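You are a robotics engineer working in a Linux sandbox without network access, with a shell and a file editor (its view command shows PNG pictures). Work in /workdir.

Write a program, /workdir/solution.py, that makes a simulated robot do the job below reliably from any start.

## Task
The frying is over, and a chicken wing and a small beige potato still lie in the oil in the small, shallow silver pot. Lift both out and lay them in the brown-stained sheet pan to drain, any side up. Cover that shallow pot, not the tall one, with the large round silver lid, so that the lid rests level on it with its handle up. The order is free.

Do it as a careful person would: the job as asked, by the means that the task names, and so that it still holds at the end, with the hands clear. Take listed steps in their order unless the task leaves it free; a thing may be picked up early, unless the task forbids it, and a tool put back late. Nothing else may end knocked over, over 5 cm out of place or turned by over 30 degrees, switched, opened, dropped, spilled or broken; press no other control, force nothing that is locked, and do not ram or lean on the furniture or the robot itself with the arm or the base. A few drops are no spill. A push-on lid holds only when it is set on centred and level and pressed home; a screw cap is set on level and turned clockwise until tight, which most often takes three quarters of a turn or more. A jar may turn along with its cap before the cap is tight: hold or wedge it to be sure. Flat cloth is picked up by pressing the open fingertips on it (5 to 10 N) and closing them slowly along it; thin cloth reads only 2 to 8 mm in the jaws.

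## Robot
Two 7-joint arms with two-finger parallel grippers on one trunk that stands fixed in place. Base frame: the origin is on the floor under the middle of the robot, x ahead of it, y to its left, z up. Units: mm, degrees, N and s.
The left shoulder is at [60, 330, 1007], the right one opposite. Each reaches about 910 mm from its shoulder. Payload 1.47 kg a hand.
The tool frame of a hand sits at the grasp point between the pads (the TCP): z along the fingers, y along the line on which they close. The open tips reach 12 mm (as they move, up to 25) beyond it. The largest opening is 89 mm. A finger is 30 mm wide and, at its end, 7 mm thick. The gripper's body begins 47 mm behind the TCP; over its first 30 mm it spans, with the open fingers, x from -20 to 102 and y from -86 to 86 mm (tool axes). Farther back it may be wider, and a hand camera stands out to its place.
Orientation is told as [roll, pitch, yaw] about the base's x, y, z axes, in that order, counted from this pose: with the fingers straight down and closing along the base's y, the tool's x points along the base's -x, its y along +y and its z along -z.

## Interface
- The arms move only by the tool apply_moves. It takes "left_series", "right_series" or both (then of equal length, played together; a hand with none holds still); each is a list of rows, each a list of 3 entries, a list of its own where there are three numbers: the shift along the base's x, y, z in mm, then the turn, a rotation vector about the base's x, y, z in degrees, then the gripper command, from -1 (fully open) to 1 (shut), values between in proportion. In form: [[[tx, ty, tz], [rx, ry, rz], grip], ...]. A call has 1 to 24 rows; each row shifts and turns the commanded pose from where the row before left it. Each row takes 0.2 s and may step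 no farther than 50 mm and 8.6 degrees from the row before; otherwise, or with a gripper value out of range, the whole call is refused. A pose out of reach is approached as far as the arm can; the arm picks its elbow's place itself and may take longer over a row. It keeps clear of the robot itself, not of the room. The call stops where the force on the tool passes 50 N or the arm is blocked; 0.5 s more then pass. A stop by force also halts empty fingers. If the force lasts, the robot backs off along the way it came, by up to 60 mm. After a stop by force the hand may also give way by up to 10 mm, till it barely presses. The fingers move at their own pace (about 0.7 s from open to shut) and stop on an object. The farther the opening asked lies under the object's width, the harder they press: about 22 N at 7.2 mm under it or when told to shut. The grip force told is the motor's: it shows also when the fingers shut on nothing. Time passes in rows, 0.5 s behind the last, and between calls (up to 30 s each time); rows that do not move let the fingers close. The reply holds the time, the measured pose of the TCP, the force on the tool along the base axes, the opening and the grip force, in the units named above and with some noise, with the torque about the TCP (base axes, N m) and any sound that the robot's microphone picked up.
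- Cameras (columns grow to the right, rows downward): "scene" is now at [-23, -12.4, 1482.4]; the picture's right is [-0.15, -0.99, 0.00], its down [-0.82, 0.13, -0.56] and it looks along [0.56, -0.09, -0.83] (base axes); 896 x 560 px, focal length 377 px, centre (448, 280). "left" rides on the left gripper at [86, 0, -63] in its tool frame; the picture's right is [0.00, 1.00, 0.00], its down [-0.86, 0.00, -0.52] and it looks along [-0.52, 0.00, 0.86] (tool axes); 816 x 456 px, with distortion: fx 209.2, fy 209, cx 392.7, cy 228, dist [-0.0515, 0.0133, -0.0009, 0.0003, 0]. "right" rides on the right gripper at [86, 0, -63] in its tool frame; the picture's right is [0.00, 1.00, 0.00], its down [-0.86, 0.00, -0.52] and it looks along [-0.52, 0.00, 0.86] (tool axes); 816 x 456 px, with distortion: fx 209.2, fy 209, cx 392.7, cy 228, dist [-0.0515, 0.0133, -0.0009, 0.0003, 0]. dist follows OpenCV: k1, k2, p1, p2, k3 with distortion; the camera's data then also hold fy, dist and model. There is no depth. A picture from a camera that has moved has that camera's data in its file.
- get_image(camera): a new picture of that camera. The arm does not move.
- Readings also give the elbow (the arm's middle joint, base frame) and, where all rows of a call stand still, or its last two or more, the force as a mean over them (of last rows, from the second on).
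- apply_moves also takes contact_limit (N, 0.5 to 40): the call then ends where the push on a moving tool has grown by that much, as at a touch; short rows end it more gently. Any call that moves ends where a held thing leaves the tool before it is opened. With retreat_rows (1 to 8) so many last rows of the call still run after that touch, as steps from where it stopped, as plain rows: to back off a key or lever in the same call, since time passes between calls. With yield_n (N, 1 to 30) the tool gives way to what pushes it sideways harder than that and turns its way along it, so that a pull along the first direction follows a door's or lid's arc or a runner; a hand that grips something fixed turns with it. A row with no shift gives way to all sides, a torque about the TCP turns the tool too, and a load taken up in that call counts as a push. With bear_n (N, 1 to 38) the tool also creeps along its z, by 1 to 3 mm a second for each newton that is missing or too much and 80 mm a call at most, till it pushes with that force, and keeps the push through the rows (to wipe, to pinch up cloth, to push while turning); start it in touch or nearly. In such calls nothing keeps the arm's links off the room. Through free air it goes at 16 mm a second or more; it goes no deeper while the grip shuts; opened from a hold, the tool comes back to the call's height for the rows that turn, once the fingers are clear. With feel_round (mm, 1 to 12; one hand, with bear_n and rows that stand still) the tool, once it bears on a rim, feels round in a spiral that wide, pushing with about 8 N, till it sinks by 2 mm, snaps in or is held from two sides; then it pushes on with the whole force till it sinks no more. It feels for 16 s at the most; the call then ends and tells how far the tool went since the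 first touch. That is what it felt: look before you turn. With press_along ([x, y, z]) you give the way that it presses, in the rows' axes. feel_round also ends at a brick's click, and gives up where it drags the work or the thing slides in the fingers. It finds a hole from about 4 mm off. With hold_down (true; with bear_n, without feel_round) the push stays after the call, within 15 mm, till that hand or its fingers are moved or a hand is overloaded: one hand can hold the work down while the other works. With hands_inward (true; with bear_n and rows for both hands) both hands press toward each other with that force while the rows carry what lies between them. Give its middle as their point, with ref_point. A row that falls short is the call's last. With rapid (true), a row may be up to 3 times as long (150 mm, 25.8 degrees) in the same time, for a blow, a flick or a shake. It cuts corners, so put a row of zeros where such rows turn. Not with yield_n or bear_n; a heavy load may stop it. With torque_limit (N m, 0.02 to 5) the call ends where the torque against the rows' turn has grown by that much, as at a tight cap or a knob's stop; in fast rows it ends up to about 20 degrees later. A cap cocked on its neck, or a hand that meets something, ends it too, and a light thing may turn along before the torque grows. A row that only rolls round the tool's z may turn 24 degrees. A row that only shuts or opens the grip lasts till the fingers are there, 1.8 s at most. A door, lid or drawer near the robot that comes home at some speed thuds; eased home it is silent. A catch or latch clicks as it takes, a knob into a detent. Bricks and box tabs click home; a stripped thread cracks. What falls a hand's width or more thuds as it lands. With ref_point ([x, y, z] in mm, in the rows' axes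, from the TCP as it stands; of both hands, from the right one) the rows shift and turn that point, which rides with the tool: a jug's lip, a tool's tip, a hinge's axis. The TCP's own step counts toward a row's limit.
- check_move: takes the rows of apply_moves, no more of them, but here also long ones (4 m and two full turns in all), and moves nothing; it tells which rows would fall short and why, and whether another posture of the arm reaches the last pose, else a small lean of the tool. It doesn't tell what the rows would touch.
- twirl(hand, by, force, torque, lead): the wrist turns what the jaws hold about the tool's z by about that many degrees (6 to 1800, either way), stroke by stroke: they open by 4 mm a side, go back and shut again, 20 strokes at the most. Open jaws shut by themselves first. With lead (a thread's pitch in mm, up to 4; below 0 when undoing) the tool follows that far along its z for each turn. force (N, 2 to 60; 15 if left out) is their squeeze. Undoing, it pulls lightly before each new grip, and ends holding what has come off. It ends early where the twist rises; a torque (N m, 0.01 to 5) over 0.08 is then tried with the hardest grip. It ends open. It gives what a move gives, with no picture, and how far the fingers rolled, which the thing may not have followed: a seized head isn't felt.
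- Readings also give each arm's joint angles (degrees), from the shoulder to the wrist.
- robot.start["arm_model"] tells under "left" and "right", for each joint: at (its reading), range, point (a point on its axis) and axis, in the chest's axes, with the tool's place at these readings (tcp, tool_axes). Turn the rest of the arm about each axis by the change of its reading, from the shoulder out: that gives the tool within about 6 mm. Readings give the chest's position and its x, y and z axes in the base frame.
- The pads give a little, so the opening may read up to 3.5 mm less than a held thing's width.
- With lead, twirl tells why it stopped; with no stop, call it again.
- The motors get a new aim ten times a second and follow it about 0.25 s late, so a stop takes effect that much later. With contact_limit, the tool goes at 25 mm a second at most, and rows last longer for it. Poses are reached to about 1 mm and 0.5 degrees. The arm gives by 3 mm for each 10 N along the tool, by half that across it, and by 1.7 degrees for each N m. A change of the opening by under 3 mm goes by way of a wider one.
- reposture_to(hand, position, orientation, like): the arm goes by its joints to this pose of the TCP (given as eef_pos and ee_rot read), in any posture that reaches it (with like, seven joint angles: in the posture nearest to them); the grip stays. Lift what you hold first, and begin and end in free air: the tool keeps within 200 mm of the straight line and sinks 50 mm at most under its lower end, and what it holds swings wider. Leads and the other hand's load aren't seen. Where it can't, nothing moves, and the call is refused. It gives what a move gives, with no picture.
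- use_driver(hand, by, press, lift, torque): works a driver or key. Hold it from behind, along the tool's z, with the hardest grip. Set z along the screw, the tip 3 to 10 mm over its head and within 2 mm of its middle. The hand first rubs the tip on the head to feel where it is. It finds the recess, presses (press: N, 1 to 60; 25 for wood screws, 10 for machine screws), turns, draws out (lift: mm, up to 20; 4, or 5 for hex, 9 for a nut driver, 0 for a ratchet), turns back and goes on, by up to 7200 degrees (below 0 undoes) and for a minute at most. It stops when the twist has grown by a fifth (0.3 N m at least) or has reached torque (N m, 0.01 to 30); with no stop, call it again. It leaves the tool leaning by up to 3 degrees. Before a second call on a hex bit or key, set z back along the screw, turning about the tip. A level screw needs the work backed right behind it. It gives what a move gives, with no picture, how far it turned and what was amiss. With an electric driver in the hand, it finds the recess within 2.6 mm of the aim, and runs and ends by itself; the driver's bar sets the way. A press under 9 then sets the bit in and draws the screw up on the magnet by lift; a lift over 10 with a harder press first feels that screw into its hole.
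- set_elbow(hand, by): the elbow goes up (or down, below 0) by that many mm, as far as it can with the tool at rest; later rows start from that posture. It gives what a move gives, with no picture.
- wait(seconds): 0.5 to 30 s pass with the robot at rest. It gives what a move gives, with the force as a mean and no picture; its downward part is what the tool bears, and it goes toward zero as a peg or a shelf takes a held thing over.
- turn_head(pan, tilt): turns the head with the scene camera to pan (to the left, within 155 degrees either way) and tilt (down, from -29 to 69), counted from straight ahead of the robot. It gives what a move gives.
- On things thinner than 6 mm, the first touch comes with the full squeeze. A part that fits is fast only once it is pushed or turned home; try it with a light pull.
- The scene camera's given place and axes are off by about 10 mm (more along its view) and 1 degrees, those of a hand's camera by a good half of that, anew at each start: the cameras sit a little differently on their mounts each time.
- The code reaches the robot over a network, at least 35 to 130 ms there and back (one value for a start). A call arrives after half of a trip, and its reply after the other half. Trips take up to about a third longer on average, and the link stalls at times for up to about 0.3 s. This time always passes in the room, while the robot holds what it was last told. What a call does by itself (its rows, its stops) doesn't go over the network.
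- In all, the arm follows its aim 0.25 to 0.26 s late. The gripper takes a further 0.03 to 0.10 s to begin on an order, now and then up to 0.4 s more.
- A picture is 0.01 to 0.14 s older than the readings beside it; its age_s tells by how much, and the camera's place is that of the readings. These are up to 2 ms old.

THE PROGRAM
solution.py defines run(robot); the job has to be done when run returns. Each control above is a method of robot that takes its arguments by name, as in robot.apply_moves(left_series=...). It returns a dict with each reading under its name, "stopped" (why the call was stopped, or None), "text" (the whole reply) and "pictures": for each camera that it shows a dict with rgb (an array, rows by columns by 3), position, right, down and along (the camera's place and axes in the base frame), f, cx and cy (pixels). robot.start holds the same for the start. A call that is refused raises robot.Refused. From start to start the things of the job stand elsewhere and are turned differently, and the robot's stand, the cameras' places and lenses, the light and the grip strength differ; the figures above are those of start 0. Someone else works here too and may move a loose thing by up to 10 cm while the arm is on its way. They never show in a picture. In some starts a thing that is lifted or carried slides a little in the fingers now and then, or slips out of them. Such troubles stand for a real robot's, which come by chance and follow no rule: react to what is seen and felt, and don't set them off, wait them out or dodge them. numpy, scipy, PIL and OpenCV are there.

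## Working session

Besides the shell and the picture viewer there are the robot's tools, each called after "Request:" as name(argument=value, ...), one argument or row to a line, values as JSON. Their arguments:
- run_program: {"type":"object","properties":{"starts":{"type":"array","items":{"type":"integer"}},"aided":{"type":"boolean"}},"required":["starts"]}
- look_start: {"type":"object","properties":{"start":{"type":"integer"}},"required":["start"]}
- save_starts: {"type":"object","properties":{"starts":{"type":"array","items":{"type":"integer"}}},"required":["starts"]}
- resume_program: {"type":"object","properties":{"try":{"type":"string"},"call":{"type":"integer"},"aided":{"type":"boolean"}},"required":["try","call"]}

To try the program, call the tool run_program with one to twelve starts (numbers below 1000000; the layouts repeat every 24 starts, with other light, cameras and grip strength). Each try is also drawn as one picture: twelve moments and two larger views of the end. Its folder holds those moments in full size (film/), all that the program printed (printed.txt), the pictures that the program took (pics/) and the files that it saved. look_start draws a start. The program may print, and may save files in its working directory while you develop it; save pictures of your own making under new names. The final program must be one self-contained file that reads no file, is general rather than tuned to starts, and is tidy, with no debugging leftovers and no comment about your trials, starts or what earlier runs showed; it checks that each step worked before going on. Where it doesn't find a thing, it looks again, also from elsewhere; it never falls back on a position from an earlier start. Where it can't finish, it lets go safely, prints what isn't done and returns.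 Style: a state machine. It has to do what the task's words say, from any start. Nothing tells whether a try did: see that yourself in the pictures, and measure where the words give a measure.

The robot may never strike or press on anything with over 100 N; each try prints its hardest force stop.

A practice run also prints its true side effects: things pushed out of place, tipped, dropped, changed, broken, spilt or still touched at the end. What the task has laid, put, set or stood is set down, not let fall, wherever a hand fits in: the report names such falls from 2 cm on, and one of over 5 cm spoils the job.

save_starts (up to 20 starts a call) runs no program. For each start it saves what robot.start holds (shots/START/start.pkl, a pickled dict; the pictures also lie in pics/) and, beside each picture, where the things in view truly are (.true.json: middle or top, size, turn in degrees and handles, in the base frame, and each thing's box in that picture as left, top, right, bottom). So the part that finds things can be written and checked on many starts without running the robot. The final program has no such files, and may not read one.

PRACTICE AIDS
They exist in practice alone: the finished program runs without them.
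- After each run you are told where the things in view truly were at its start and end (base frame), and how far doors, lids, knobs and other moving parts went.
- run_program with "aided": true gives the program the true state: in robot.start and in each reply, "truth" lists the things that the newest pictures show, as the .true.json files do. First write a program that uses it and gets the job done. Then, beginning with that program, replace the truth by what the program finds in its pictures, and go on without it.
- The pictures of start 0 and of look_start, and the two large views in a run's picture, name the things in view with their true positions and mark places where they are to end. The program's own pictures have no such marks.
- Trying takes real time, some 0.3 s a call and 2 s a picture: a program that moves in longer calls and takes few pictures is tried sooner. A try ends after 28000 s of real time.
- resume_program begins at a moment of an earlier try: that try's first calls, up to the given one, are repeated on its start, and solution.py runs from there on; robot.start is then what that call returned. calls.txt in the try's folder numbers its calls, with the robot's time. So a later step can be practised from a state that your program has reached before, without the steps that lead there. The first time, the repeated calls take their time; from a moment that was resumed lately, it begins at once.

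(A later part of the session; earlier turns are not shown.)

```bash
cd /workdir && cat build.sh && wc -l src/*.py && cat src/f_job.py
```

```text
#!/bin/bash
cd /workdir; cat src/*.py > solution.py; [ -n "$1" ] && cat debug.py >> solution.py; [ "$1" = inj ] && cat inject.py >> solution.py; python -c "import ast;ast.parse(open('solution.py').read())"; wc -l solution.py
   60 src/a_geom.py
  148 src/b_vision.py
  149 src/c_find.py
  241 src/d_hand.py
  163 src/e_plan.py
  619 src/f_job.py
 1380 total
# ---------------------------------------------------------------------------- the job

FOOD = ("potato", "wing")
NEAREST_TO_DRAW, FARTHEST_TO_EMPTY, FARTHEST_TO_COVER = 695.0, 812.0, 868.0


@dataclass
class HeldLid:
    """The lid's foot point in the tool frame, the hand's lean, and where it was picked up."""
    foot: np.ndarray
    direction: float
    lean: float
    origin: np.ndarray


@dataclass
class Sighting:
    """A head picture of the open pot, where it shows the pot, and where the pot really stood."""
    view: View
    seen: np.ndarray
    pot: np.ndarray


class Job:
    """State machine: each state is a method that returns the name of the next state."""

    VISITS = {"survey": 3, "calibrate": 4, "inspect_pot": 40, "draw_pot": 8, "shift_piece": 12,
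              "pick_piece": 16, "lay_piece": 16, "check_pan": 24, "seek_piece": 8, "return_pot": 8,
              "sight_pot": 10, "pick_lid": 10, "cover_pot": 10, "check_lid": 10, "recover": 20}

    def __init__(self, robot):
        self.robot = robot
        self.hands = {side: Hand(robot, side) for side in ("left", "right")}
        self.hand = None
        self.white = self.sighting = self.doubted = None
        self.pot = self.pot_home = self.pot_goal = self.pan = self.lid = None
        self.grasp = self.shift = self.held = self.last_held_at = None
        self.in_pot, self.in_pan, self.fallen, self.lost = {}, {}, set(), set()
        self.lid_moved = self.covered = False

    def run(self):
        state, visits, troubles = "survey", Counter(), Counter()
        while state != "finish":
            visits[state] += 1
            if visits[state] > self.VISITS[state]:
                print(f"giving up after too many attempts at {state}")
                break
            print(state)
            try:
                state = getattr(self, state)()
            except (Trouble, self.robot.Refused) as trouble:
                print(f"  {trouble}")
                troubles[str(trouble)] += 1
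                state = "recover" if troubles[str(trouble)] < 5 else "finish"
        self.finish()

    # ------------------------------------------------------------------ looking

    @property
    def rim_height(self):
        return self.pot[2] + POT_HEIGHT

    def head_view(self):
        return View(self.robot.get_image(camera="scene")["pictures"]["scene"])

    def head_views(self):
        """Head pictures: as it stands, then turned to either side, then toward the pot again."""
        yield self.head_view()
        for pan in (-35.0, 35.0, 0.0):
            self.robot.turn_head(pan=pan, tilt=50.0)
            yield self.head_view()

    def high_views(self):
        """Pictures from the hand, high above the work, starting at the pot and going round."""
        for aside in (0.0, 45.0, -45.0):
            self.hand.stand_high(self.hand.bearing_to(self.pot) + aside)
            yield self.hand.look()
        self.hand.stand_high(self.hand.bearing_to(self.pot))

    def search(self, name, finder):
        """Search the whole work surface with the head, and failing that with the hand."""
        area = at_height([500.0, 0.0], self.pot[2])
        for views in (self.head_views, self.high_views):
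            for view in views():
                found = finder(view, area, 850)
                if found is not None:
                    return found
        raise Trouble(f"the {name} is not in sight")

    def search_pot(self):
        found = self.search("pot", lambda view, area, half: find_pot(view, area, half, area[2] + NEAR_HEIGHTS))
        self.pot = at_height(found, self.pot[2])

    def search_pan(self):
        self.pan = self.search("pan", lambda view, *area: find_pan(view, white_point([view.picture]), *area))

    def note_pot(self, view):
        """Update the pot's place from a close view; returns how far off it was, or None."""
        found = measure_rim(view, self.pot, 140, POT_LIP, POT_HEIGHT)
        if found is None or abs(found[2] - self.pot[2]) > 12:
            return None
        moved, self.pot = flat_distance(found, self.pot), at_height(found, self.pot[2])
        return moved

    def look_into_pot(self, aside=0.0):
        """A picture down into the pot, wherever it stands now."""
        self.hand.rise_to(self.rim_height + 35)
        for _ in range(4):
            view = self.hand.look_at(self.pot + POT_HEIGHT * UP, 142 + abs(aside), 34 + 0.25 * abs(aside), aside)
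            moved = self.note_pot(view)
            if moved is None:
                self.hand.stand_high(self.hand.bearing_to(self.pot))
                self.search_pot()
            elif moved < 25:
                return view
        raise Trouble("the pot cannot be measured")

    def food_in_pot(self, view):
        pieces = find_food(view, self.white, self.pot + POT_FLOOR * UP, POT_RADIUS,
                           lambda points: np.linalg.norm((points - self.pot)[..., :2], axis=-1) < POT_INNER + 4)
        return {name: piece for name, piece in pieces.items() if name not in self.lost}

    def food_in_pan(self, view):
        return find_food(view, self.white, self.pan.centre + PAN_FLOOR * UP, 280,
                         lambda points: self.pan.margin(points) > 8)

    def note_pan(self, view):
        """Update the pan's place from a view; returns how far off it was, or None."""
        found = find_pan(view, self.white, self.pan.centre, 150)
        if found is None:
            return None
        travel, self.pan = found.centre - self.pan.centre, found
        self.in_pan = {name: piece.shifted(travel) for name, piece in self.in_pan.items()}
        return np.linalg.norm(travel)

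    def look_from_above(self, target, distance, aside=0.0):
        """A picture of a place on the work surface, at a slant if it is far away."""
        hand = self.hand
        hand.rise_to(self.rim_height + 50)
        lean = np.interp(hand.distance_to(target), [400, 700, 950], [18, 31, 42])
        return hand.look_at(target, distance, lean, aside, aside)

    def head_on_pot(self, pot):
        self.robot.turn_head(pan=0.5 * bearing(pot), tilt=52.0)
        return self.head_view()

    def track_pot(self, radius, height):
        """Update the pot's place from how one of its edges has moved since the head sighted it."""
        old = self.sighting
        travel = rim_travel(old.view, self.head_on_pot(old.pot), old.seen + height * UP, radius)
        if travel is not None:
            self.pot = old.pot + travel

    # ------------------------------------------------------------------ states: getting ready

    def survey(self):
        """Swing both arms out of the head's view, find the pot and choose the nearer arm."""
        for hand in self.hands.values():
            hand.unwind()
        for view in self.head_views():
            self.pot = find_pot(view, np.array([600.0, 0.0, 0.0]), 900, WORK_HEIGHTS)
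            if self.pot is not None:
                self.hand = min(self.hands.values(), key=lambda hand: hand.distance_to(self.pot))
                return "calibrate"
        raise Trouble("the pot is not in sight")

    def calibrate(self):
        """See the pot's rim from four sides, to fix both its place and the hand camera's."""
        hand = self.hand
        hand.stand_high(hand.bearing_to(self.pot))
        pictures, centres = [], []
        for sight in ((230, 33, 0, 60), (230, 46, -45, 0), (230, 46, 45, 0), (190, 32, 0, 0)):
            view = hand.look_at(self.pot + POT_HEIGHT * UP, *sight)
            found = find_pot_rim(view, self.pot)
            if found is None:
                raise Trouble("the pot is not where the head saw it")
            self.pot = found
            pictures.append(view.picture)
            centres.append(found + POT_HEIGHT * UP)
        mount, rim, share = calibrate_mount(pictures, centres, POT_LIP)
        if share < 0.6 or np.linalg.norm(mount[:3]) > 30 or np.linalg.norm(mount[3:]) > 3:
            print("  the views of the pot disagree")
            return "calibrate"
        hand.mount, self.white, self.pot = mount, white_point(pictures), rim - POT_HEIGHT * UP
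        return "inspect_pot"

    # ------------------------------------------------------------------ states: the food

    def inspect_pot(self):
        """See what lies in the pot and decide what to do about it."""
        hand = self.hand
        if self.pan is None:
            self.search_pan()
        for aside in (0.0, 40.0, -40.0):
            self.in_pot = self.food_in_pot(self.look_into_pot(aside))
            if self.in_pot or not self.missing():
                break
        for name in self.in_pot:
            self.in_pan.pop(name, None)
        if not self.in_pot:
            return "seek_piece" if self.missing() else "return_pot"
        distance = hand.distance_to(self.pot)
        if distance > FARTHEST_TO_EMPTY:
            self.pot_goal = FARTHEST_TO_EMPTY - 35
            return "draw_pot"
        if self.choose_grasp(ROOM, tight=False):
            return "pick_piece"
        if self.choose_shift():
            return "shift_piece"
        if self.choose_grasp(4.0, tight=True):
            return "pick_piece"
        if distance > NEAREST_TO_DRAW + 20:
            self.pot_goal = max(distance - 45, NEAREST_TO_DRAW)
            return "draw_pot"
        if self.choose_grasp(-1.0, tight=True):
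            return "pick_piece"
        print("  the hand cannot get at the food in the pot")
        self.lost.update(self.in_pot)
        return "return_pot"

    def choose_grasp(self, room, tight):
        """Plan the grasp with the most room; returns whether that is enough."""
        pieces = self.in_pot.values()
        grasps = [plan_grasp(self.hand, piece, [p.outline for p in pieces if p is not piece], self.pot, tight)
                  for piece in pieces]
        self.grasp = max(filter(None, grasps), key=lambda grasp: grasp.clearance, default=None)
        return self.grasp is not None and self.grasp.clearance > room

    def choose_shift(self):
        """Plan a push that makes room round a piece; returns whether there is one."""
        for piece in sorted(self.in_pot.values(), key=lambda piece: flat_distance(piece.core, self.pot)):
            travel = plan_shift(self.hand, piece, self.pot)
            if travel is not None and np.linalg.norm(travel) > 6:
                pose = plan_push(self.hand, piece, travel, self.pot)
                if pose:
                    self.shift = (piece, pose, travel)
                    return True
        return False

    def missing(self):
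        return [name for name in FOOD if name not in self.in_pan and name not in self.lost]

    def slide_pot(self, goal):
        """Straddle the near rim, clear of the handle, and slide the pot to this distance."""
        hand = self.hand
        view = self.look_from_above(self.pot + POT_HEIGHT * UP, 220)
        if self.note_pot(view) is None:
            raise Trouble("the pot is not where it was")
        handle = pot_handle_bearing(view, self.pot)
        radial = hand.bearing_to(self.pot)
        lines = [radial + aside for aside in sorted(np.arange(-40.0, 41.0), key=abs)]
        line = next(line for line in lines if abs(wrap(2 * (line - handle))) > 2 * 35)
        travel = (goal - hand.distance_to(self.pot)) / np.cos(np.radians(line - radial))
        opening, slack = 28.0, 9.0
        start = self.pot + (POT_HEIGHT - 10) * UP - (POT_RADIUS - 3) * heading(line)
        end = start + (travel + np.sign(travel) * slack) * heading(line)
        lean = hand.least_lean(max(start, end, key=hand.distance_to) + 15 * UP)
        frame = tool_frame(line, lean, line + 90)
        to_tcp = frame[:, 2] * (10 / -frame[2, 2] - finger_tip(opening))
        start, end = start + to_tcp, end + to_tcp
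        hand.open_to(opening)
        hand.move(start - 50 * frame[:, 2], frame)
        if hand.feel_toward(start, 4, step=5):
            raise Trouble("the fingers met the pot's rim")
        if hand.feel_toward(end, 20, step=4):
            raise Trouble("the pot does not slide")
        self.pot = self.pot + travel * heading(line)
        hand.move(hand.position - np.sign(travel) * slack * heading(line), step=5)
        hand.move(hand.position - 55 * frame[:, 2], step=12)

    def draw_pot(self):
        """Draw the pot nearer, because the hand cannot work in it where it stands."""
        if self.pot_home is None:
            self.pot_home = min(self.hand.distance_to(self.pot), FARTHEST_TO_COVER - 12)
        self.slide_pot(self.pot_goal)
        return "inspect_pot"

    def still_there(self, piece):
        """Whether a last look from just above shows the piece, and its pot, where they were.

        The fingers may hide a piece; one that was doubted and then found unmoved is not doubted again.
        """
        view = self.hand.look()
        doubted, self.doubted = self.doubted, piece.core
        if piece.name in self.in_pot and (self.note_pot(view) or 0) > 6:
            return False
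        seen = find_food(view, self.white, piece.core - FOOD_RADIUS * UP, 90,
                         lambda points: np.linalg.norm(points - piece.core, axis=-1) < 90).get(piece.name)
        if not any(place is not None and flat_distance(place, piece.core) < 9 for place in (seen and seen.core, doubted)):
            return False
        self.doubted = None
        return True

    def shift_piece(self):
        """Push a piece away from the wall with the fingertips, to make room for the hand."""
        hand = self.hand
        piece, (position, frame), travel = self.shift
        hand.move(*hand.above(position, frame, self.rim_height + 35))
        if not self.still_there(piece):
            return "inspect_pot"
        hand.open_to(PUSH_OPENING)
        if hand.feel_toward(position + 12 * UP, 4, step=10, frame=frame):
            raise Trouble("the hand met something above the piece")
        hand.feel_toward(position - 5 * UP, 1.5, step=2)
        hand.feel_toward(hand.position + travel * (1 + 3 / np.linalg.norm(travel)), 10, step=4)
        hand.rise_to(self.rim_height + 35, step=25)
        return "inspect_pot"

    def pick_piece(self):
        """Go straight down over a piece, feel for the floor under it, grip it and lift it."""
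        hand, grasp = self.hand, self.grasp
        piece, frame = grasp.piece, grasp.frame
        hand.open_to(grasp.opening)
        hand.move(*hand.above(grasp.position, frame, self.rim_height + 35))
        if not self.still_there(piece):
            return "inspect_pot" if piece.name in self.in_pot else "check_pan"
        upward = UP - frame[2, 1] * frame[:, 1]
        for height in (30, 6):
            if hand.feel_toward(grasp.position + height * upward, 4, step=10, frame=frame):
                raise Trouble(f"the hand met something on the way to the {piece.name}")
        hand.open_to(grasp.width + 6)
        if hand.feel_toward(grasp.position - 5 * upward, 3, step=2):
            hand.move(hand.position + 2 * UP)
        hand.open_to(0)
        if hand.opening < 12:
            raise Trouble(f"the fingers missed the {piece.name}")
        self.held = Piece(piece.name, *((points - hand.position) @ hand.frame for points in (piece.core, piece.outline)))
        self.in_pot.pop(piece.name, None)
        self.in_pan.pop(piece.name, None)
        self.carry(hand.position + 25 * UP, step=8)
        self.carry(*hand.above(hand.position, hand.frame, self.rim_height + 75), step=20)
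        return "lay_piece"

    def holding(self):
        return self.hand.grip == 1 and self.hand.opening > 2.5

    def carry(self, position, frame=None, step=30.0):
        """Move with something in the fingers, and make sure that it still is."""
        try:
            self.hand.move(position, frame, step)
        finally:
            self.last_held_at = self.hand.position
        if not self.holding():
            raise Trouble("the load has slipped out of the fingers")

    def lay_piece(self):
        """Carry the held piece over the pan, look again, and lower it until it touches."""
        hand, held = self.hand, self.held
        for _ in range(4):
            taken = [piece.core for piece in self.in_pan.values()]
            pose = plan_lay(hand, held, self.pan, taken, self.pot)
            if pose is None:
                raise Trouble("no free place in the pan is within reach")
            position, frame = pose
            self.carry(*hand.above(position, frame, self.rim_height + 75))
            moved = self.note_pan(hand.look())
            if moved is None:
                self.search_pan()
            elif moved < 20:
                break
        self.carry(*hand.above(position, frame, position[2] + 65), step=20)
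        touched = (hand.feel_toward(position + 12 * UP, 3, step=10, frame=frame)
                   or hand.feel_toward(position - 20 * UP, 2, step=2))
        if not self.holding():
            raise Trouble(f"the {held.name} has slipped out of the fingers")
        if not touched:
            raise Trouble("the pan is not under the hand")
        self.release()
        self.fallen.discard(held.name)
        return "check_pan"

    def release(self):
        hand = self.hand
        hand.open_to(hand.opening + 12)
        hand.open_to(hand.opening + 14)
        self.held, self.last_held_at = None, hand.position
        hand.move(hand.position + 45 * (UP - hand.frame[2, 1] * hand.frame[:, 1]), step=12)

    def check_pan(self):
        """See which pieces lie in the pan; one that fell into it is picked up again and laid down."""
        expected = [name for name in FOOD if name not in self.in_pot and name not in self.lost]
        self.in_pan = {}
        for aside in (0.0, 20.0, -20.0):
            view = self.look_from_above(self.pan.centre, 350, aside)
            if self.note_pan(view) is None:
                self.search_pan()
                continue
            self.in_pan.update(self.food_in_pan(view))
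            if all(name in self.in_pan for name in expected):
                break
        print(f"  in the pan: {sorted(self.in_pan)}")
        if any(self.choose_open_grasp(self.in_pan[name]) for name in sorted(self.fallen & set(self.in_pan))):
            return "pick_piece"
        if not self.covered:
            return "inspect_pot"
        return "seek_piece" if self.missing() else "finish"

    def seek_piece(self):
        """Look for a piece that is neither in the pot nor in the pan, where it may have fallen."""
        name = self.missing()[0]
        places = [self.last_held_at, (self.pot + self.pan.centre) / 2, self.pot, self.pan.centre]
        for place in (at_height(place, self.pot[2]) for place in places if place is not None):
            piece = self.food_near(name, place, 330, 350)
            piece = piece and self.food_near(name, at_height(piece.core, self.pot[2]), 110, 260)
            if piece and self.pan.margin(piece.core) > 12:
                self.in_pan[name] = piece
                break
            if piece and self.choose_open_grasp(piece):
                return "pick_piece"
        else:
            print(f"  the {name} is out of sight or reach")
            self.lost.add(name)
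        return "check_pan"

    def choose_open_grasp(self, piece):
        """Plan the grasp of a piece outside the pot; returns whether there is one."""
        obstacles = [self.pan.wall()] + [other.outline for other in self.in_pan.values() if other is not piece]
        self.grasp = plan_grasp(self.hand, piece, obstacles, self.pot)
        return self.grasp is not None and self.grasp.clearance > 6

    def food_near(self, name, place, half, distance):
        def off_the_pot(points):
            return np.linalg.norm((points - self.pot)[..., :2], axis=-1) > POT_RADIUS

        return find_food(self.look_from_above(place, distance), self.white, place, half, off_the_pot).get(name)

    # ------------------------------------------------------------------ states: the lid

    def return_pot(self):
        """Slide a pot that was drawn nearer back to its place, as far as the lid can follow."""
        distance = self.hand.distance_to(self.pot)
        goal = min(distance, FARTHEST_TO_COVER) if self.pot_home is None else self.pot_home
        if abs(goal - distance) < 12:
            self.pot_home = None
            return "sight_pot"
        self.slide_pot(min(goal, FARTHEST_TO_COVER - 12))
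        return "inspect_pot"

    def sight_pot(self):
        """See the pot with hand and head at once: the held lid will hide it from the hand."""
        self.hand.stand_high(self.hand.bearing_to(self.pot))
        view = self.head_on_pot(self.pot)
        seen = find_pot(self.hand.look(), self.pot, 150, [self.pot[2]])
        if seen is None or flat_distance(seen, self.pot) > 12:
            return "inspect_pot"
        seen = find_pot(view, self.pot, 100, self.pot[2] + NEAR_HEIGHTS)
        if seen is None:
            raise Trouble("the head does not see the pot")
        self.sighting = Sighting(view, seen, self.pot)
        return "pick_lid"

    def locate_lid(self):
        """Measure the lid from above; returns the direction of its handle."""
        hand = self.hand
        for _ in range(4):
            if self.lid is None:
                self.lid = self.search("lid", find_lid)
            hand.rise_to(self.rim_height + 90)
            lean = np.interp(hand.distance_to(self.lid), [350, 800], [8, 33])
            view = hand.look_at(self.lid, 290, lean, ahead=0.1)
            before, self.lid = self.lid, measure_rim(view, self.lid, 150, LID_RADIUS, LID_PLATE)
            if self.lid is not None and flat_distance(before, self.lid) < 45:
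                return lid_bar_bearing(view, self.lid)
        raise Trouble("the lid cannot be measured")

    def lid_grip(self, direction, lean):
        """Pose with the bar between the pads and the fingertips just above the lid's plate."""
        frame = tool_frame(direction, lean)
        lowest = 3 + 15 * frame[2, 0]
        depth = (LID_BAR - LID_PLATE - lowest) / -frame[2, 2]
        return self.lid + LID_BAR * UP - frame[:, 2] * (finger_tip(8.0) - depth), frame

    def lid_route(self, held):
        """Poses of the hand with the lid: low and short of the pot, over the pot, and on it."""
        hand = self.hand
        radial = hand.bearing_to(self.pot)
        short = self.pot - 360 * heading(radial) + 45 * UP
        aside = np.copysign(65, wrap(held.direction - hand.bearing_to(held.origin)))
        sideways, outward = tool_frame(radial + aside, held.lean), tool_frame(radial, held.lean)
        on_pot = self.pot + POT_HEIGHT * UP - outward @ held.foot
        on_pot -= np.clip(hand.overreach(on_pot, outward), 0, 20) * heading(radial)
        return (short - sideways @ held.foot, sideways), (on_pot + 30 * UP, outward), (on_pot, outward)

    def plan_lid_grip(self, bar):
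        """A grip that leans along the bar by as much as reaching the pot takes, and gets there."""
        hand = self.hand
        radial = hand.bearing_to(self.lid)
        options = []
        for spare in (10, -10):
            lean = max(hand.least_lean(place + (POT_HEIGHT + LID_BAR) * UP + spare * heading(hand.bearing_to(place)))
                       for place in (self.pot, at_height(self.lid, self.pot[2])))
            for direction in (bar, bar + 180):
                position, frame = self.lid_grip(direction, lean)
                rank = (hand.excess_lean(position, frame) > 3, spare < 0, abs(wrap(direction - radial)))
                options.append((rank, position, frame, HeldLid((self.lid - position) @ frame, direction, lean, self.lid)))
        for _, position, frame, held in sorted(options, key=lambda option: option[0]):
            route = self.lid_route(held)[self.lid_is_near_pot():]
            if hand.can_reach(hand.above(position, frame, position[2] + 90), (position, frame),
                              (position + 30 * UP, frame), *route):
                return position, frame, held
        raise Trouble("no grip on the lid's handle reaches the pot")

    def lid_is_near_pot(self):
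        return bool(flat_distance(self.lid, self.pot) < 250)

    def pick_lid(self):
        """Feel for the lid's plate with the bar between the fingers, grip the bar and lift."""
        hand = self.hand
        position, frame, held = self.plan_lid_grip(self.locate_lid())
        hand.open_to(45)
        hand.move(*hand.above(position, frame, position[2] + 90))
        seen = measure_rim(hand.look(), self.lid, 150, LID_RADIUS, LID_PLATE)
        if seen is not None and flat_distance(seen, self.lid) > 10:
            self.lid = seen
            return "pick_lid"
        if (hand.feel_toward(position + 5 * UP, 4, step=10, frame=frame)
                or not hand.feel_toward(position - 12 * UP, 2.5, step=2)):
            raise Trouble("the lid's plate is not where it was seen")
        hand.move(hand.position + 4.5 * UP)
        hand.open_to(0)
        if not 3 < hand.opening < 15:
            raise Trouble("the fingers missed the lid's handle")
        self.held = held
        self.covered, self.lid_moved = False, True
        self.carry(hand.position + 30 * UP, step=6)
        return "cover_pot"

    def cover_pot(self):
        """Carry the lid low to short of the pot, look again, then raise it and set it on."""
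        hand = self.hand
        if not self.lid_is_near_pot():
            self.carry(*self.lid_route(self.held)[0], step=22)
            self.track_pot(POT_LIP, POT_HEIGHT)
        _, over_pot, (position, frame) = self.lid_route(self.held)
        if hand.overreach(position, frame) > 3:
            self.put_back_lid()
            return "inspect_pot"
        self.carry(at_height(hand.position, over_pot[0][2]), step=20)
        self.carry(*over_pot, step=22)
        touched = hand.feel_toward(position + 8 * UP, 5, step=5) or hand.feel_toward(position - 15 * UP, 4.5, step=2)
        if not touched or not self.holding():
            raise Trouble("the lid did not come to rest on the pot")
        self.lid = self.pot + POT_HEIGHT * UP
        self.release()
        return "check_lid"

    def put_back_lid(self):
        """Set the held lid down where it was picked up."""
        hand, held = self.hand, self.held
        frame = tool_frame(held.direction, held.lean)
        position = held.origin - frame @ held.foot
        self.carry(at_height(position, max(hand.position[2], position[2] + 30)), frame, step=22)
        hand.feel_toward(position - 15 * UP, 4.5, step=4)
        self.lid = held.origin
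        self.release()

    def check_lid(self):
        """See that the lid lies level at the height of the pot's rim, with the pot right under it."""
        view = self.look_from_above(self.pot + POT_HEIGHT * UP, 300)
        self.lid = measure_rim(view, self.pot + POT_HEIGHT * UP, 150, LID_RADIUS, LID_PLATE)
        if self.lid is None or abs(self.lid[2] - self.rim_height) > 12:
            print("  the lid is not on the pot")
            return "pick_lid"
        self.hand.stand_high(self.hand.bearing_to(self.pot))
        self.hand.unwind()
        self.track_pot(POT_BASE, 2.0)
        self.hand.stand_high(self.hand.bearing_to(self.pot))
        offset = flat_distance(self.pot, self.lid)
        print(f"  the lid lies {offset:.0f} mm off the pot's middle")
        if offset > 14:
            return "pick_lid"
        self.covered = True
        return "check_pan"

    # ------------------------------------------------------------------ states: trouble and the end

    def recover(self):
        """Back off after a failed step and go on from what the hand and the cameras now tell."""
        hand = self.hand
        if self.white is None:
            return "survey"
        hand.play([hand.still_row()] * 3)
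        if self.held and self.holding():
            if isinstance(self.held, Piece):
                hand.rise_to(self.rim_height + 75, step=20)
                return "lay_piece"
            hand.move(hand.position + 25 * UP, step=8)
            self.put_back_lid()
            return "sight_pot"
        dropped, self.held = self.held, None
        if hand.grip == 1:
            hand.open_to(max(hand.opening + 15, 45))
        hand.rise_to(self.rim_height + 60, step=20)
        if isinstance(dropped, Piece):
            self.fallen.add(dropped.name)
        if isinstance(dropped, HeldLid):
            self.lid = at_height(hand.position, self.pot[2])
        if self.lid_moved and not self.covered:
            return "check_lid"
        return "check_pan" if dropped or self.covered else "inspect_pot"

    def finish(self):
        """Set down whatever is still held, take the hand away and tell what is left undone."""
        hand = self.hand
        try:
            if self.held and self.holding():
                hand.feel_toward(at_height(hand.position, self.pot[2]), 4, step=4)
                self.release()
            if hand:
                hand.stand_high(hand.bearing_to(hand.position if self.pot is None else self.pot))
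        except (Trouble, self.robot.Refused) as trouble:
            print(f"the hand could not be taken clear: {trouble}")
        undone = [f"the {name} is not in the pan" for name in FOOD if name not in self.in_pan]
        undone += [] if self.covered else ["the pot is not covered"]
        print("not done: " + "; ".join(undone) if undone else "done")


def run(robot):
    Job(robot).run()
```

```bash
cd /workdir && cat src/a_geom.py src/d_hand.py
```

```text
"""Lift a chicken wing and a potato out of the shallow pot into the sheet pan, then cover the pot.

Units are mm, degrees and newtons, in the robot's base frame unless a name says otherwise.
"""
from collections import Counter
from dataclasses import dataclass

import cv2
import numpy as np
from scipy import ndimage
from scipy.optimize import least_squares
from scipy.spatial import ConvexHull, cKDTree
from scipy.spatial.transform import Rotation

# Sizes of the things; heights count from the surface that the thing stands on.
POT_RADIUS, POT_INNER, POT_LIP, POT_BASE = 115.0, 109.0, 119.0, 113.0
POT_HEIGHT, POT_FLOOR, POT_HANDLE_HEIGHT = 100.0, 3.5, 88.0
LID_RADIUS, LID_GROOVE, LID_PLATE, LID_BAR = 165.0, (140.0, 151.0), 12.0, 40.0
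PAN_HALF, PAN_RIM, PAN_FLOOR = (227.0, 164.0), 24.0, 3.0
FOOD_RADIUS = 17.0
WORK_HEIGHTS = np.arange(690.0, 820.0, 15.0)
NEAR_HEIGHTS = np.arange(-36.0, 37.0, 12.0)

UP = np.array([0.0, 0.0, 1.0])


# ---------------------------------------------------------------------------- geometry

def rotation(vector):
    """Rotation matrix of a rotation vector in degrees."""
    return Rotation.from_rotvec(np.array(vector, float), degrees=True).as_matrix()


def turn_between(start, end):
    """Rotation vector, in degrees, that takes one orientation to another."""
    return Rotation.from_matrix(end @ start.T).as_rotvec(degrees=True)


def heading(angle):
    """Level unit vector(s) at an angle from the x axis."""
    angle = np.radians(angle)
    return np.stack([np.cos(angle), np.sin(angle), np.zeros_like(angle)], -1)


def bearing(vector):
    return float(np.degrees(np.arctan2(vector[1], vector[0])))


def wrap(angle):
    return (angle + 180.0) % 360.0 - 180.0


def flat_distance(a, b):
    return float(np.hypot(a[0] - b[0], a[1] - b[1]))


def at_height(point, z):
    return np.array([point[0], point[1], z], float)


# ---------------------------------------------------------------------------- the hand

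FULL_OPENING = 88.7
WRIST_REACH = 638.0
CAMERA_PLACE = np.array([86.0, 0.0, -63.0])
CAMERA_ALONG, CAMERA_UPWARD = np.array([-0.517, 0.0, 0.856]), np.array([0.856, 0.0, 0.517])
STRAIGHT_DOWN = np.diag([1.0, -1.0, -1.0])
ZERO_ANGLES = np.diag([-1.0, 1.0, -1.0])


class Trouble(Exception):
    """A step did not go as planned."""


def tool_frame(direction, lean, yaw=None):
    """Tool axes with the fingers leaning toward `direction` and the camera facing `yaw`."""
    yaw = direction if yaw is None else yaw
    return rotation(-lean * heading(direction + 90.0)) @ rotation(yaw * UP) @ STRAIGHT_DOWN


def finger_tip(opening):
    """How far the tips reach beyond the TCP; they advance as the fingers close."""
    return np.sqrt(55.0 ** 2 - (opening / 2 - 9.0) ** 2) - 30.0


def box_points(*spans):
    """Points on the faces of a box."""
    ticks = [np.linspace(low, high, 2 + int((high - low) / 8)) for low, high in spans]
    points = np.stack(np.meshgrid(*ticks), -1).reshape(-1, 3)
    return points[np.isclose(points[..., None], spans).any((1, 2))]


def hand_points(opening):
    """Points on the surface of the gripper and its camera, in the tool frame."""
    tip, half = finger_tip(opening), opening / 2
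    knuckle = [np.interp(opening, [0, 56, 89], path) for path in ([53, 78, 88], [-38, -52, -67])]
    links = np.vstack([np.linspace([half + 14, tip - 42], knuckle, 8),
                       np.linspace(knuckle, [50, knuckle[1] - 28], 6)])
    finger = np.vstack([box_points((-15, 15), (half, half + 7), (tip - 40, tip)),
                        box_points((-8, 8), (half + 7, half + 14), (tip - 40, tip - 12)),
                        [(x, y, z) for x in (-8, 8) for y, z in links]])
    section = heading(np.arange(0.0, 360.0, 12.0))
    section = np.sign(section) * np.abs(section) ** 0.55
    body = [section * [np.interp(back, [47, 77, 150], [22, 28, 39]), 52, 0] - back * UP
            for back in range(47, 190, 8)]
    camera = box_points((-14, 14), (-14, 14), (-28, 0)) @ [CAMERA_UPWARD, [0, 1, 0], CAMERA_ALONG]
    return np.vstack([finger, finger * [1, -1, 1], *body, camera + CAMERA_PLACE,
                      box_points((-64, -32), (-20, 20), (-124, -80))])


class Hand:
    """One arm. Its paths circle the shoulder and never turn the wrist through its limit."""

    def __init__(self, robot, side):
        self.robot, self.side = robot, side
        self.reading = robot.start
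        model = robot.start["arm_model"][side]
        self.shoulder = np.array(robot.start["chest position"]) + model["point"][0]
        self.base_sense = np.sign(model["axis"][0][2])
        self.grip = -1.0
        self.mount = np.zeros(6)

    @property
    def position(self):
        return np.array(self.reading[f"{self.side}_eef_pos"], float)

    @property
    def frame(self):
        angles = self.reading[f"{self.side}_ee_rot"]
        return Rotation.from_euler("xyz", angles, degrees=True).as_matrix() @ ZERO_ANGLES

    @property
    def opening(self):
        return self.reading[f"{self.side}_gripper_width"]

    def bearing_to(self, point):
        return bearing(point - self.shoulder)

    def distance_to(self, point):
        return flat_distance(point, self.shoulder)

    def overreach(self, position, frame):
        """By how much poses lie beyond the arm's reach; negative where they are within it."""
        fingers = frame[..., 2]
        flange = position - 247.0 * fingers - self.shoulder
        along = np.sum(flange * fingers, -1)
        aside = np.sqrt(np.maximum(np.sum(flange ** 2, -1) - along ** 2, 0.0))
        return np.hypot(along, aside - 76.0) - WRIST_REACH

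    def excess_lean(self, position, frame):
        """Degrees by which the fingers point outward too far; beyond that the wrist may flip over."""
        offset = (position - self.shoulder)[..., :2]
        radius = np.linalg.norm(offset, axis=-1)
        outward = np.degrees(np.arcsin(np.sum(frame[..., :2, 2] * offset, -1) / radius))
        allowed = np.interp(radius, [330, 560, 720, 840, 900], [8, 17, 27, 44, 60])
        return outward - allowed - 0.12 * (position[..., 2] - self.shoulder[2] + 217)

    def suits(self, position, frame):
        return (self.overreach(position, frame) < 0) & (self.excess_lean(position, frame) < 0)

    def least_lean(self, position):
        """Smallest outward lean of the fingers that brings the TCP to a place."""
        direction = self.bearing_to(position)
        return next((lean for lean in range(0, 60) if self.overreach(position, tool_frame(direction, lean)) < 0), 60)

    def above(self, position, frame, z):
        """The pose raised to a height, leaning outward by as much more as the reach there takes."""
        position = at_height(position, z)
        frames = rotation(-np.arange(0.0, 25.0)[:, None] * heading(self.bearing_to(position) + 90.0)) @ frame
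        return position, frames[np.argmin(np.maximum(self.overreach(position, frames), 0))]

    def to_polar(self, position, frame):
        angle = self.bearing_to(position)
        local = rotation(-angle * UP) @ frame
        swing = np.cross(-UP, local[:, 2])
        swing *= np.degrees(np.arccos(np.clip(-local[2, 2], -1, 1))) / max(np.linalg.norm(swing), 1e-9)
        twist = bearing(rotation(-swing) @ local[:, 0])
        return np.array([self.distance_to(position), angle, position[2], *swing[:2], twist])

    def from_polar(self, polar):
        radius, angle, z, swing_x, swing_y, twist = polar
        frame = rotation(angle * UP) @ rotation([swing_x, swing_y, 0]) @ rotation(twist * UP) @ STRAIGHT_DOWN
        return at_height(self.shoulder + radius * heading(angle), z), frame

    def rows(self, start, end, step):
        """Rows from one pose (position, frame) to another."""
        count = 1
        while True:
            poses = [self.from_polar(p) for p in np.linspace(self.to_polar(*start), self.to_polar(*end), count + 1)]
            rows = [(b[0] - a[0], turn_between(a[1], b[1])) for a, b in zip(poses, poses[1:])]
            excess = max(max(np.linalg.norm(shift) / step, np.linalg.norm(turn) / 8.0) for shift, turn in rows)
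            if excess <= 1:
                return [[shift.tolist(), turn.tolist(), self.grip] for shift, turn in rows]
            count = int(np.ceil(count * excess))

    def still_row(self):
        return [[0.0, 0.0, 0.0], [0.0, 0.0, 0.0], self.grip]

    def play(self, rows, **options):
        """Play rows; returns why they were stopped, or None."""
        for first in range(0, len(rows), 24):
            self.reading = self.robot.apply_moves(**{f"{self.side}_series": rows[first:first + 24]}, **options)
            if self.reading["stopped"]:
                return self.reading["stopped"]
        return None

    def move(self, position, frame=None, step=45.0, **options):
        """Move through free air."""
        frame = self.frame if frame is None else frame
        rows = self.rows((self.position, self.frame), (position, frame), step)
        stopped = self.play(rows + [self.still_row()], **options)
        if stopped:
            raise Trouble(f"the move was stopped: {stopped}")
        if np.linalg.norm(self.position - position) > 15:
            raise Trouble("the move fell short")

    def feel_toward(self, position, force, step, frame=None):
        """Move until something is touched; returns whether it was."""
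        frame = self.frame if frame is None else frame
        rows = self.rows((self.position, self.frame), (position, frame), step)
        return bool(self.play(rows, contact_limit=force))

    def rise_to(self, z, step=45.0):
        if self.position[2] < z - 2:
            self.move(*self.above(self.position, self.frame, z), step=step)

    def open_to(self, opening):
        grip = float(np.clip(1 - 2 * opening / FULL_OPENING, -1, 1))
        if grip != self.grip:
            self.grip = grip
            self.play([self.still_row()])

    @property
    def flipped(self):
        angles = self.reading[f"{self.side}_joint angles"]
        return abs(angles[4]) > 110 or angles[5] < -5

    def stand_high(self, direction):
        """Hold the hand above everything on the work surface, its camera looking this way."""
        top = self.park_pose()[0][2]
        self.open_to(FULL_OPENING)
        self.rise_to(top - 200)
        if self.flipped:
            self.unwind()
        self.move(self.shoulder + 450 * heading(self.bearing_to(self.position)) + (top - self.shoulder[2]) * UP,
                  tool_frame(self.bearing_to(self.position), 35))
        self.move(at_height(self.shoulder + 450 * heading(direction), top), tool_frame(direction, 35))

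    def park_pose(self):
        angle = 75.0 if self.side == "left" else -75.0
        return self.shoulder + 330 * heading(angle) + 230 * UP, tool_frame(angle, 0)

    def unwind(self):
        """Swing out to the side, high over everything, into an elbow-up posture."""
        position, frame = self.park_pose()
        self.rise_to(position[2])
        angles = Rotation.from_matrix(frame @ ZERO_ANGLES).as_euler("xyz", degrees=True)
        like = [self.base_sense * self.bearing_to(position), -19.0, 0.0, 90.0, 0.0, 109.0, 0.0]
        self.reading = self.robot.reposture_to(hand=self.side, position=position.tolist(),
                                               orientation=angles.tolist(), like=like)

    def can_reach(self, *poses):
        """Whether the arm can pass through these poses in turn."""
        poses = [(self.position, self.frame), *poses]
        rows = [row for start, end in zip(poses, poses[1:]) for row in self.rows(start, end, 45.0)]
        groups = np.array_split(np.arange(len(rows)), min(len(rows), 24))
        long_rows = []
        for group in groups:
            turn = np.eye(3)
            for index in group:
                turn = rotation(rows[index][1]) @ turn
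            shift = np.sum([rows[index][0] for index in group], 0)
            long_rows.append([shift.tolist(), turn_between(np.eye(3), turn).tolist(), self.grip])
        reply = self.robot.check_move(**{f"{self.side}_series": long_rows})
        return f"{self.side} hand would fall short" not in reply

    def look(self):
        return View(self.robot.get_image(camera=self.side)["pictures"][self.side], self.mount)

    def look_at(self, target, distance, lean, aside=0.0, twist=0.0, ahead=0.2):
        """Picture of a point from a distance; `ahead` moves it up the picture, off the fingers."""
        radial = self.bearing_to(target)
        outward = heading(radial)
        sight = tool_frame(radial + aside, lean, radial + twist) @ (CAMERA_ALONG + ahead * CAMERA_UPWARD)
        camera = target - distance * sight
        camera += outward * max(0.0, 400.0 - (camera - self.shoulder) @ outward)
        for change in sorted(range(-15, 11), key=abs):
            frame = tool_frame(radial + aside, lean + change, radial + twist)
            position = camera - frame @ CAMERA_PLACE
            if self.suits(position, frame):
                break
        else:
            frame = tool_frame(radial + aside, lean, radial + twist)
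            position = camera - frame @ CAMERA_PLACE
            for _ in range(3):
                position -= outward * max(0.0, self.overreach(position, frame))
        self.open_to(FULL_OPENING)
        self.move(position, frame)
        return self.look()
```

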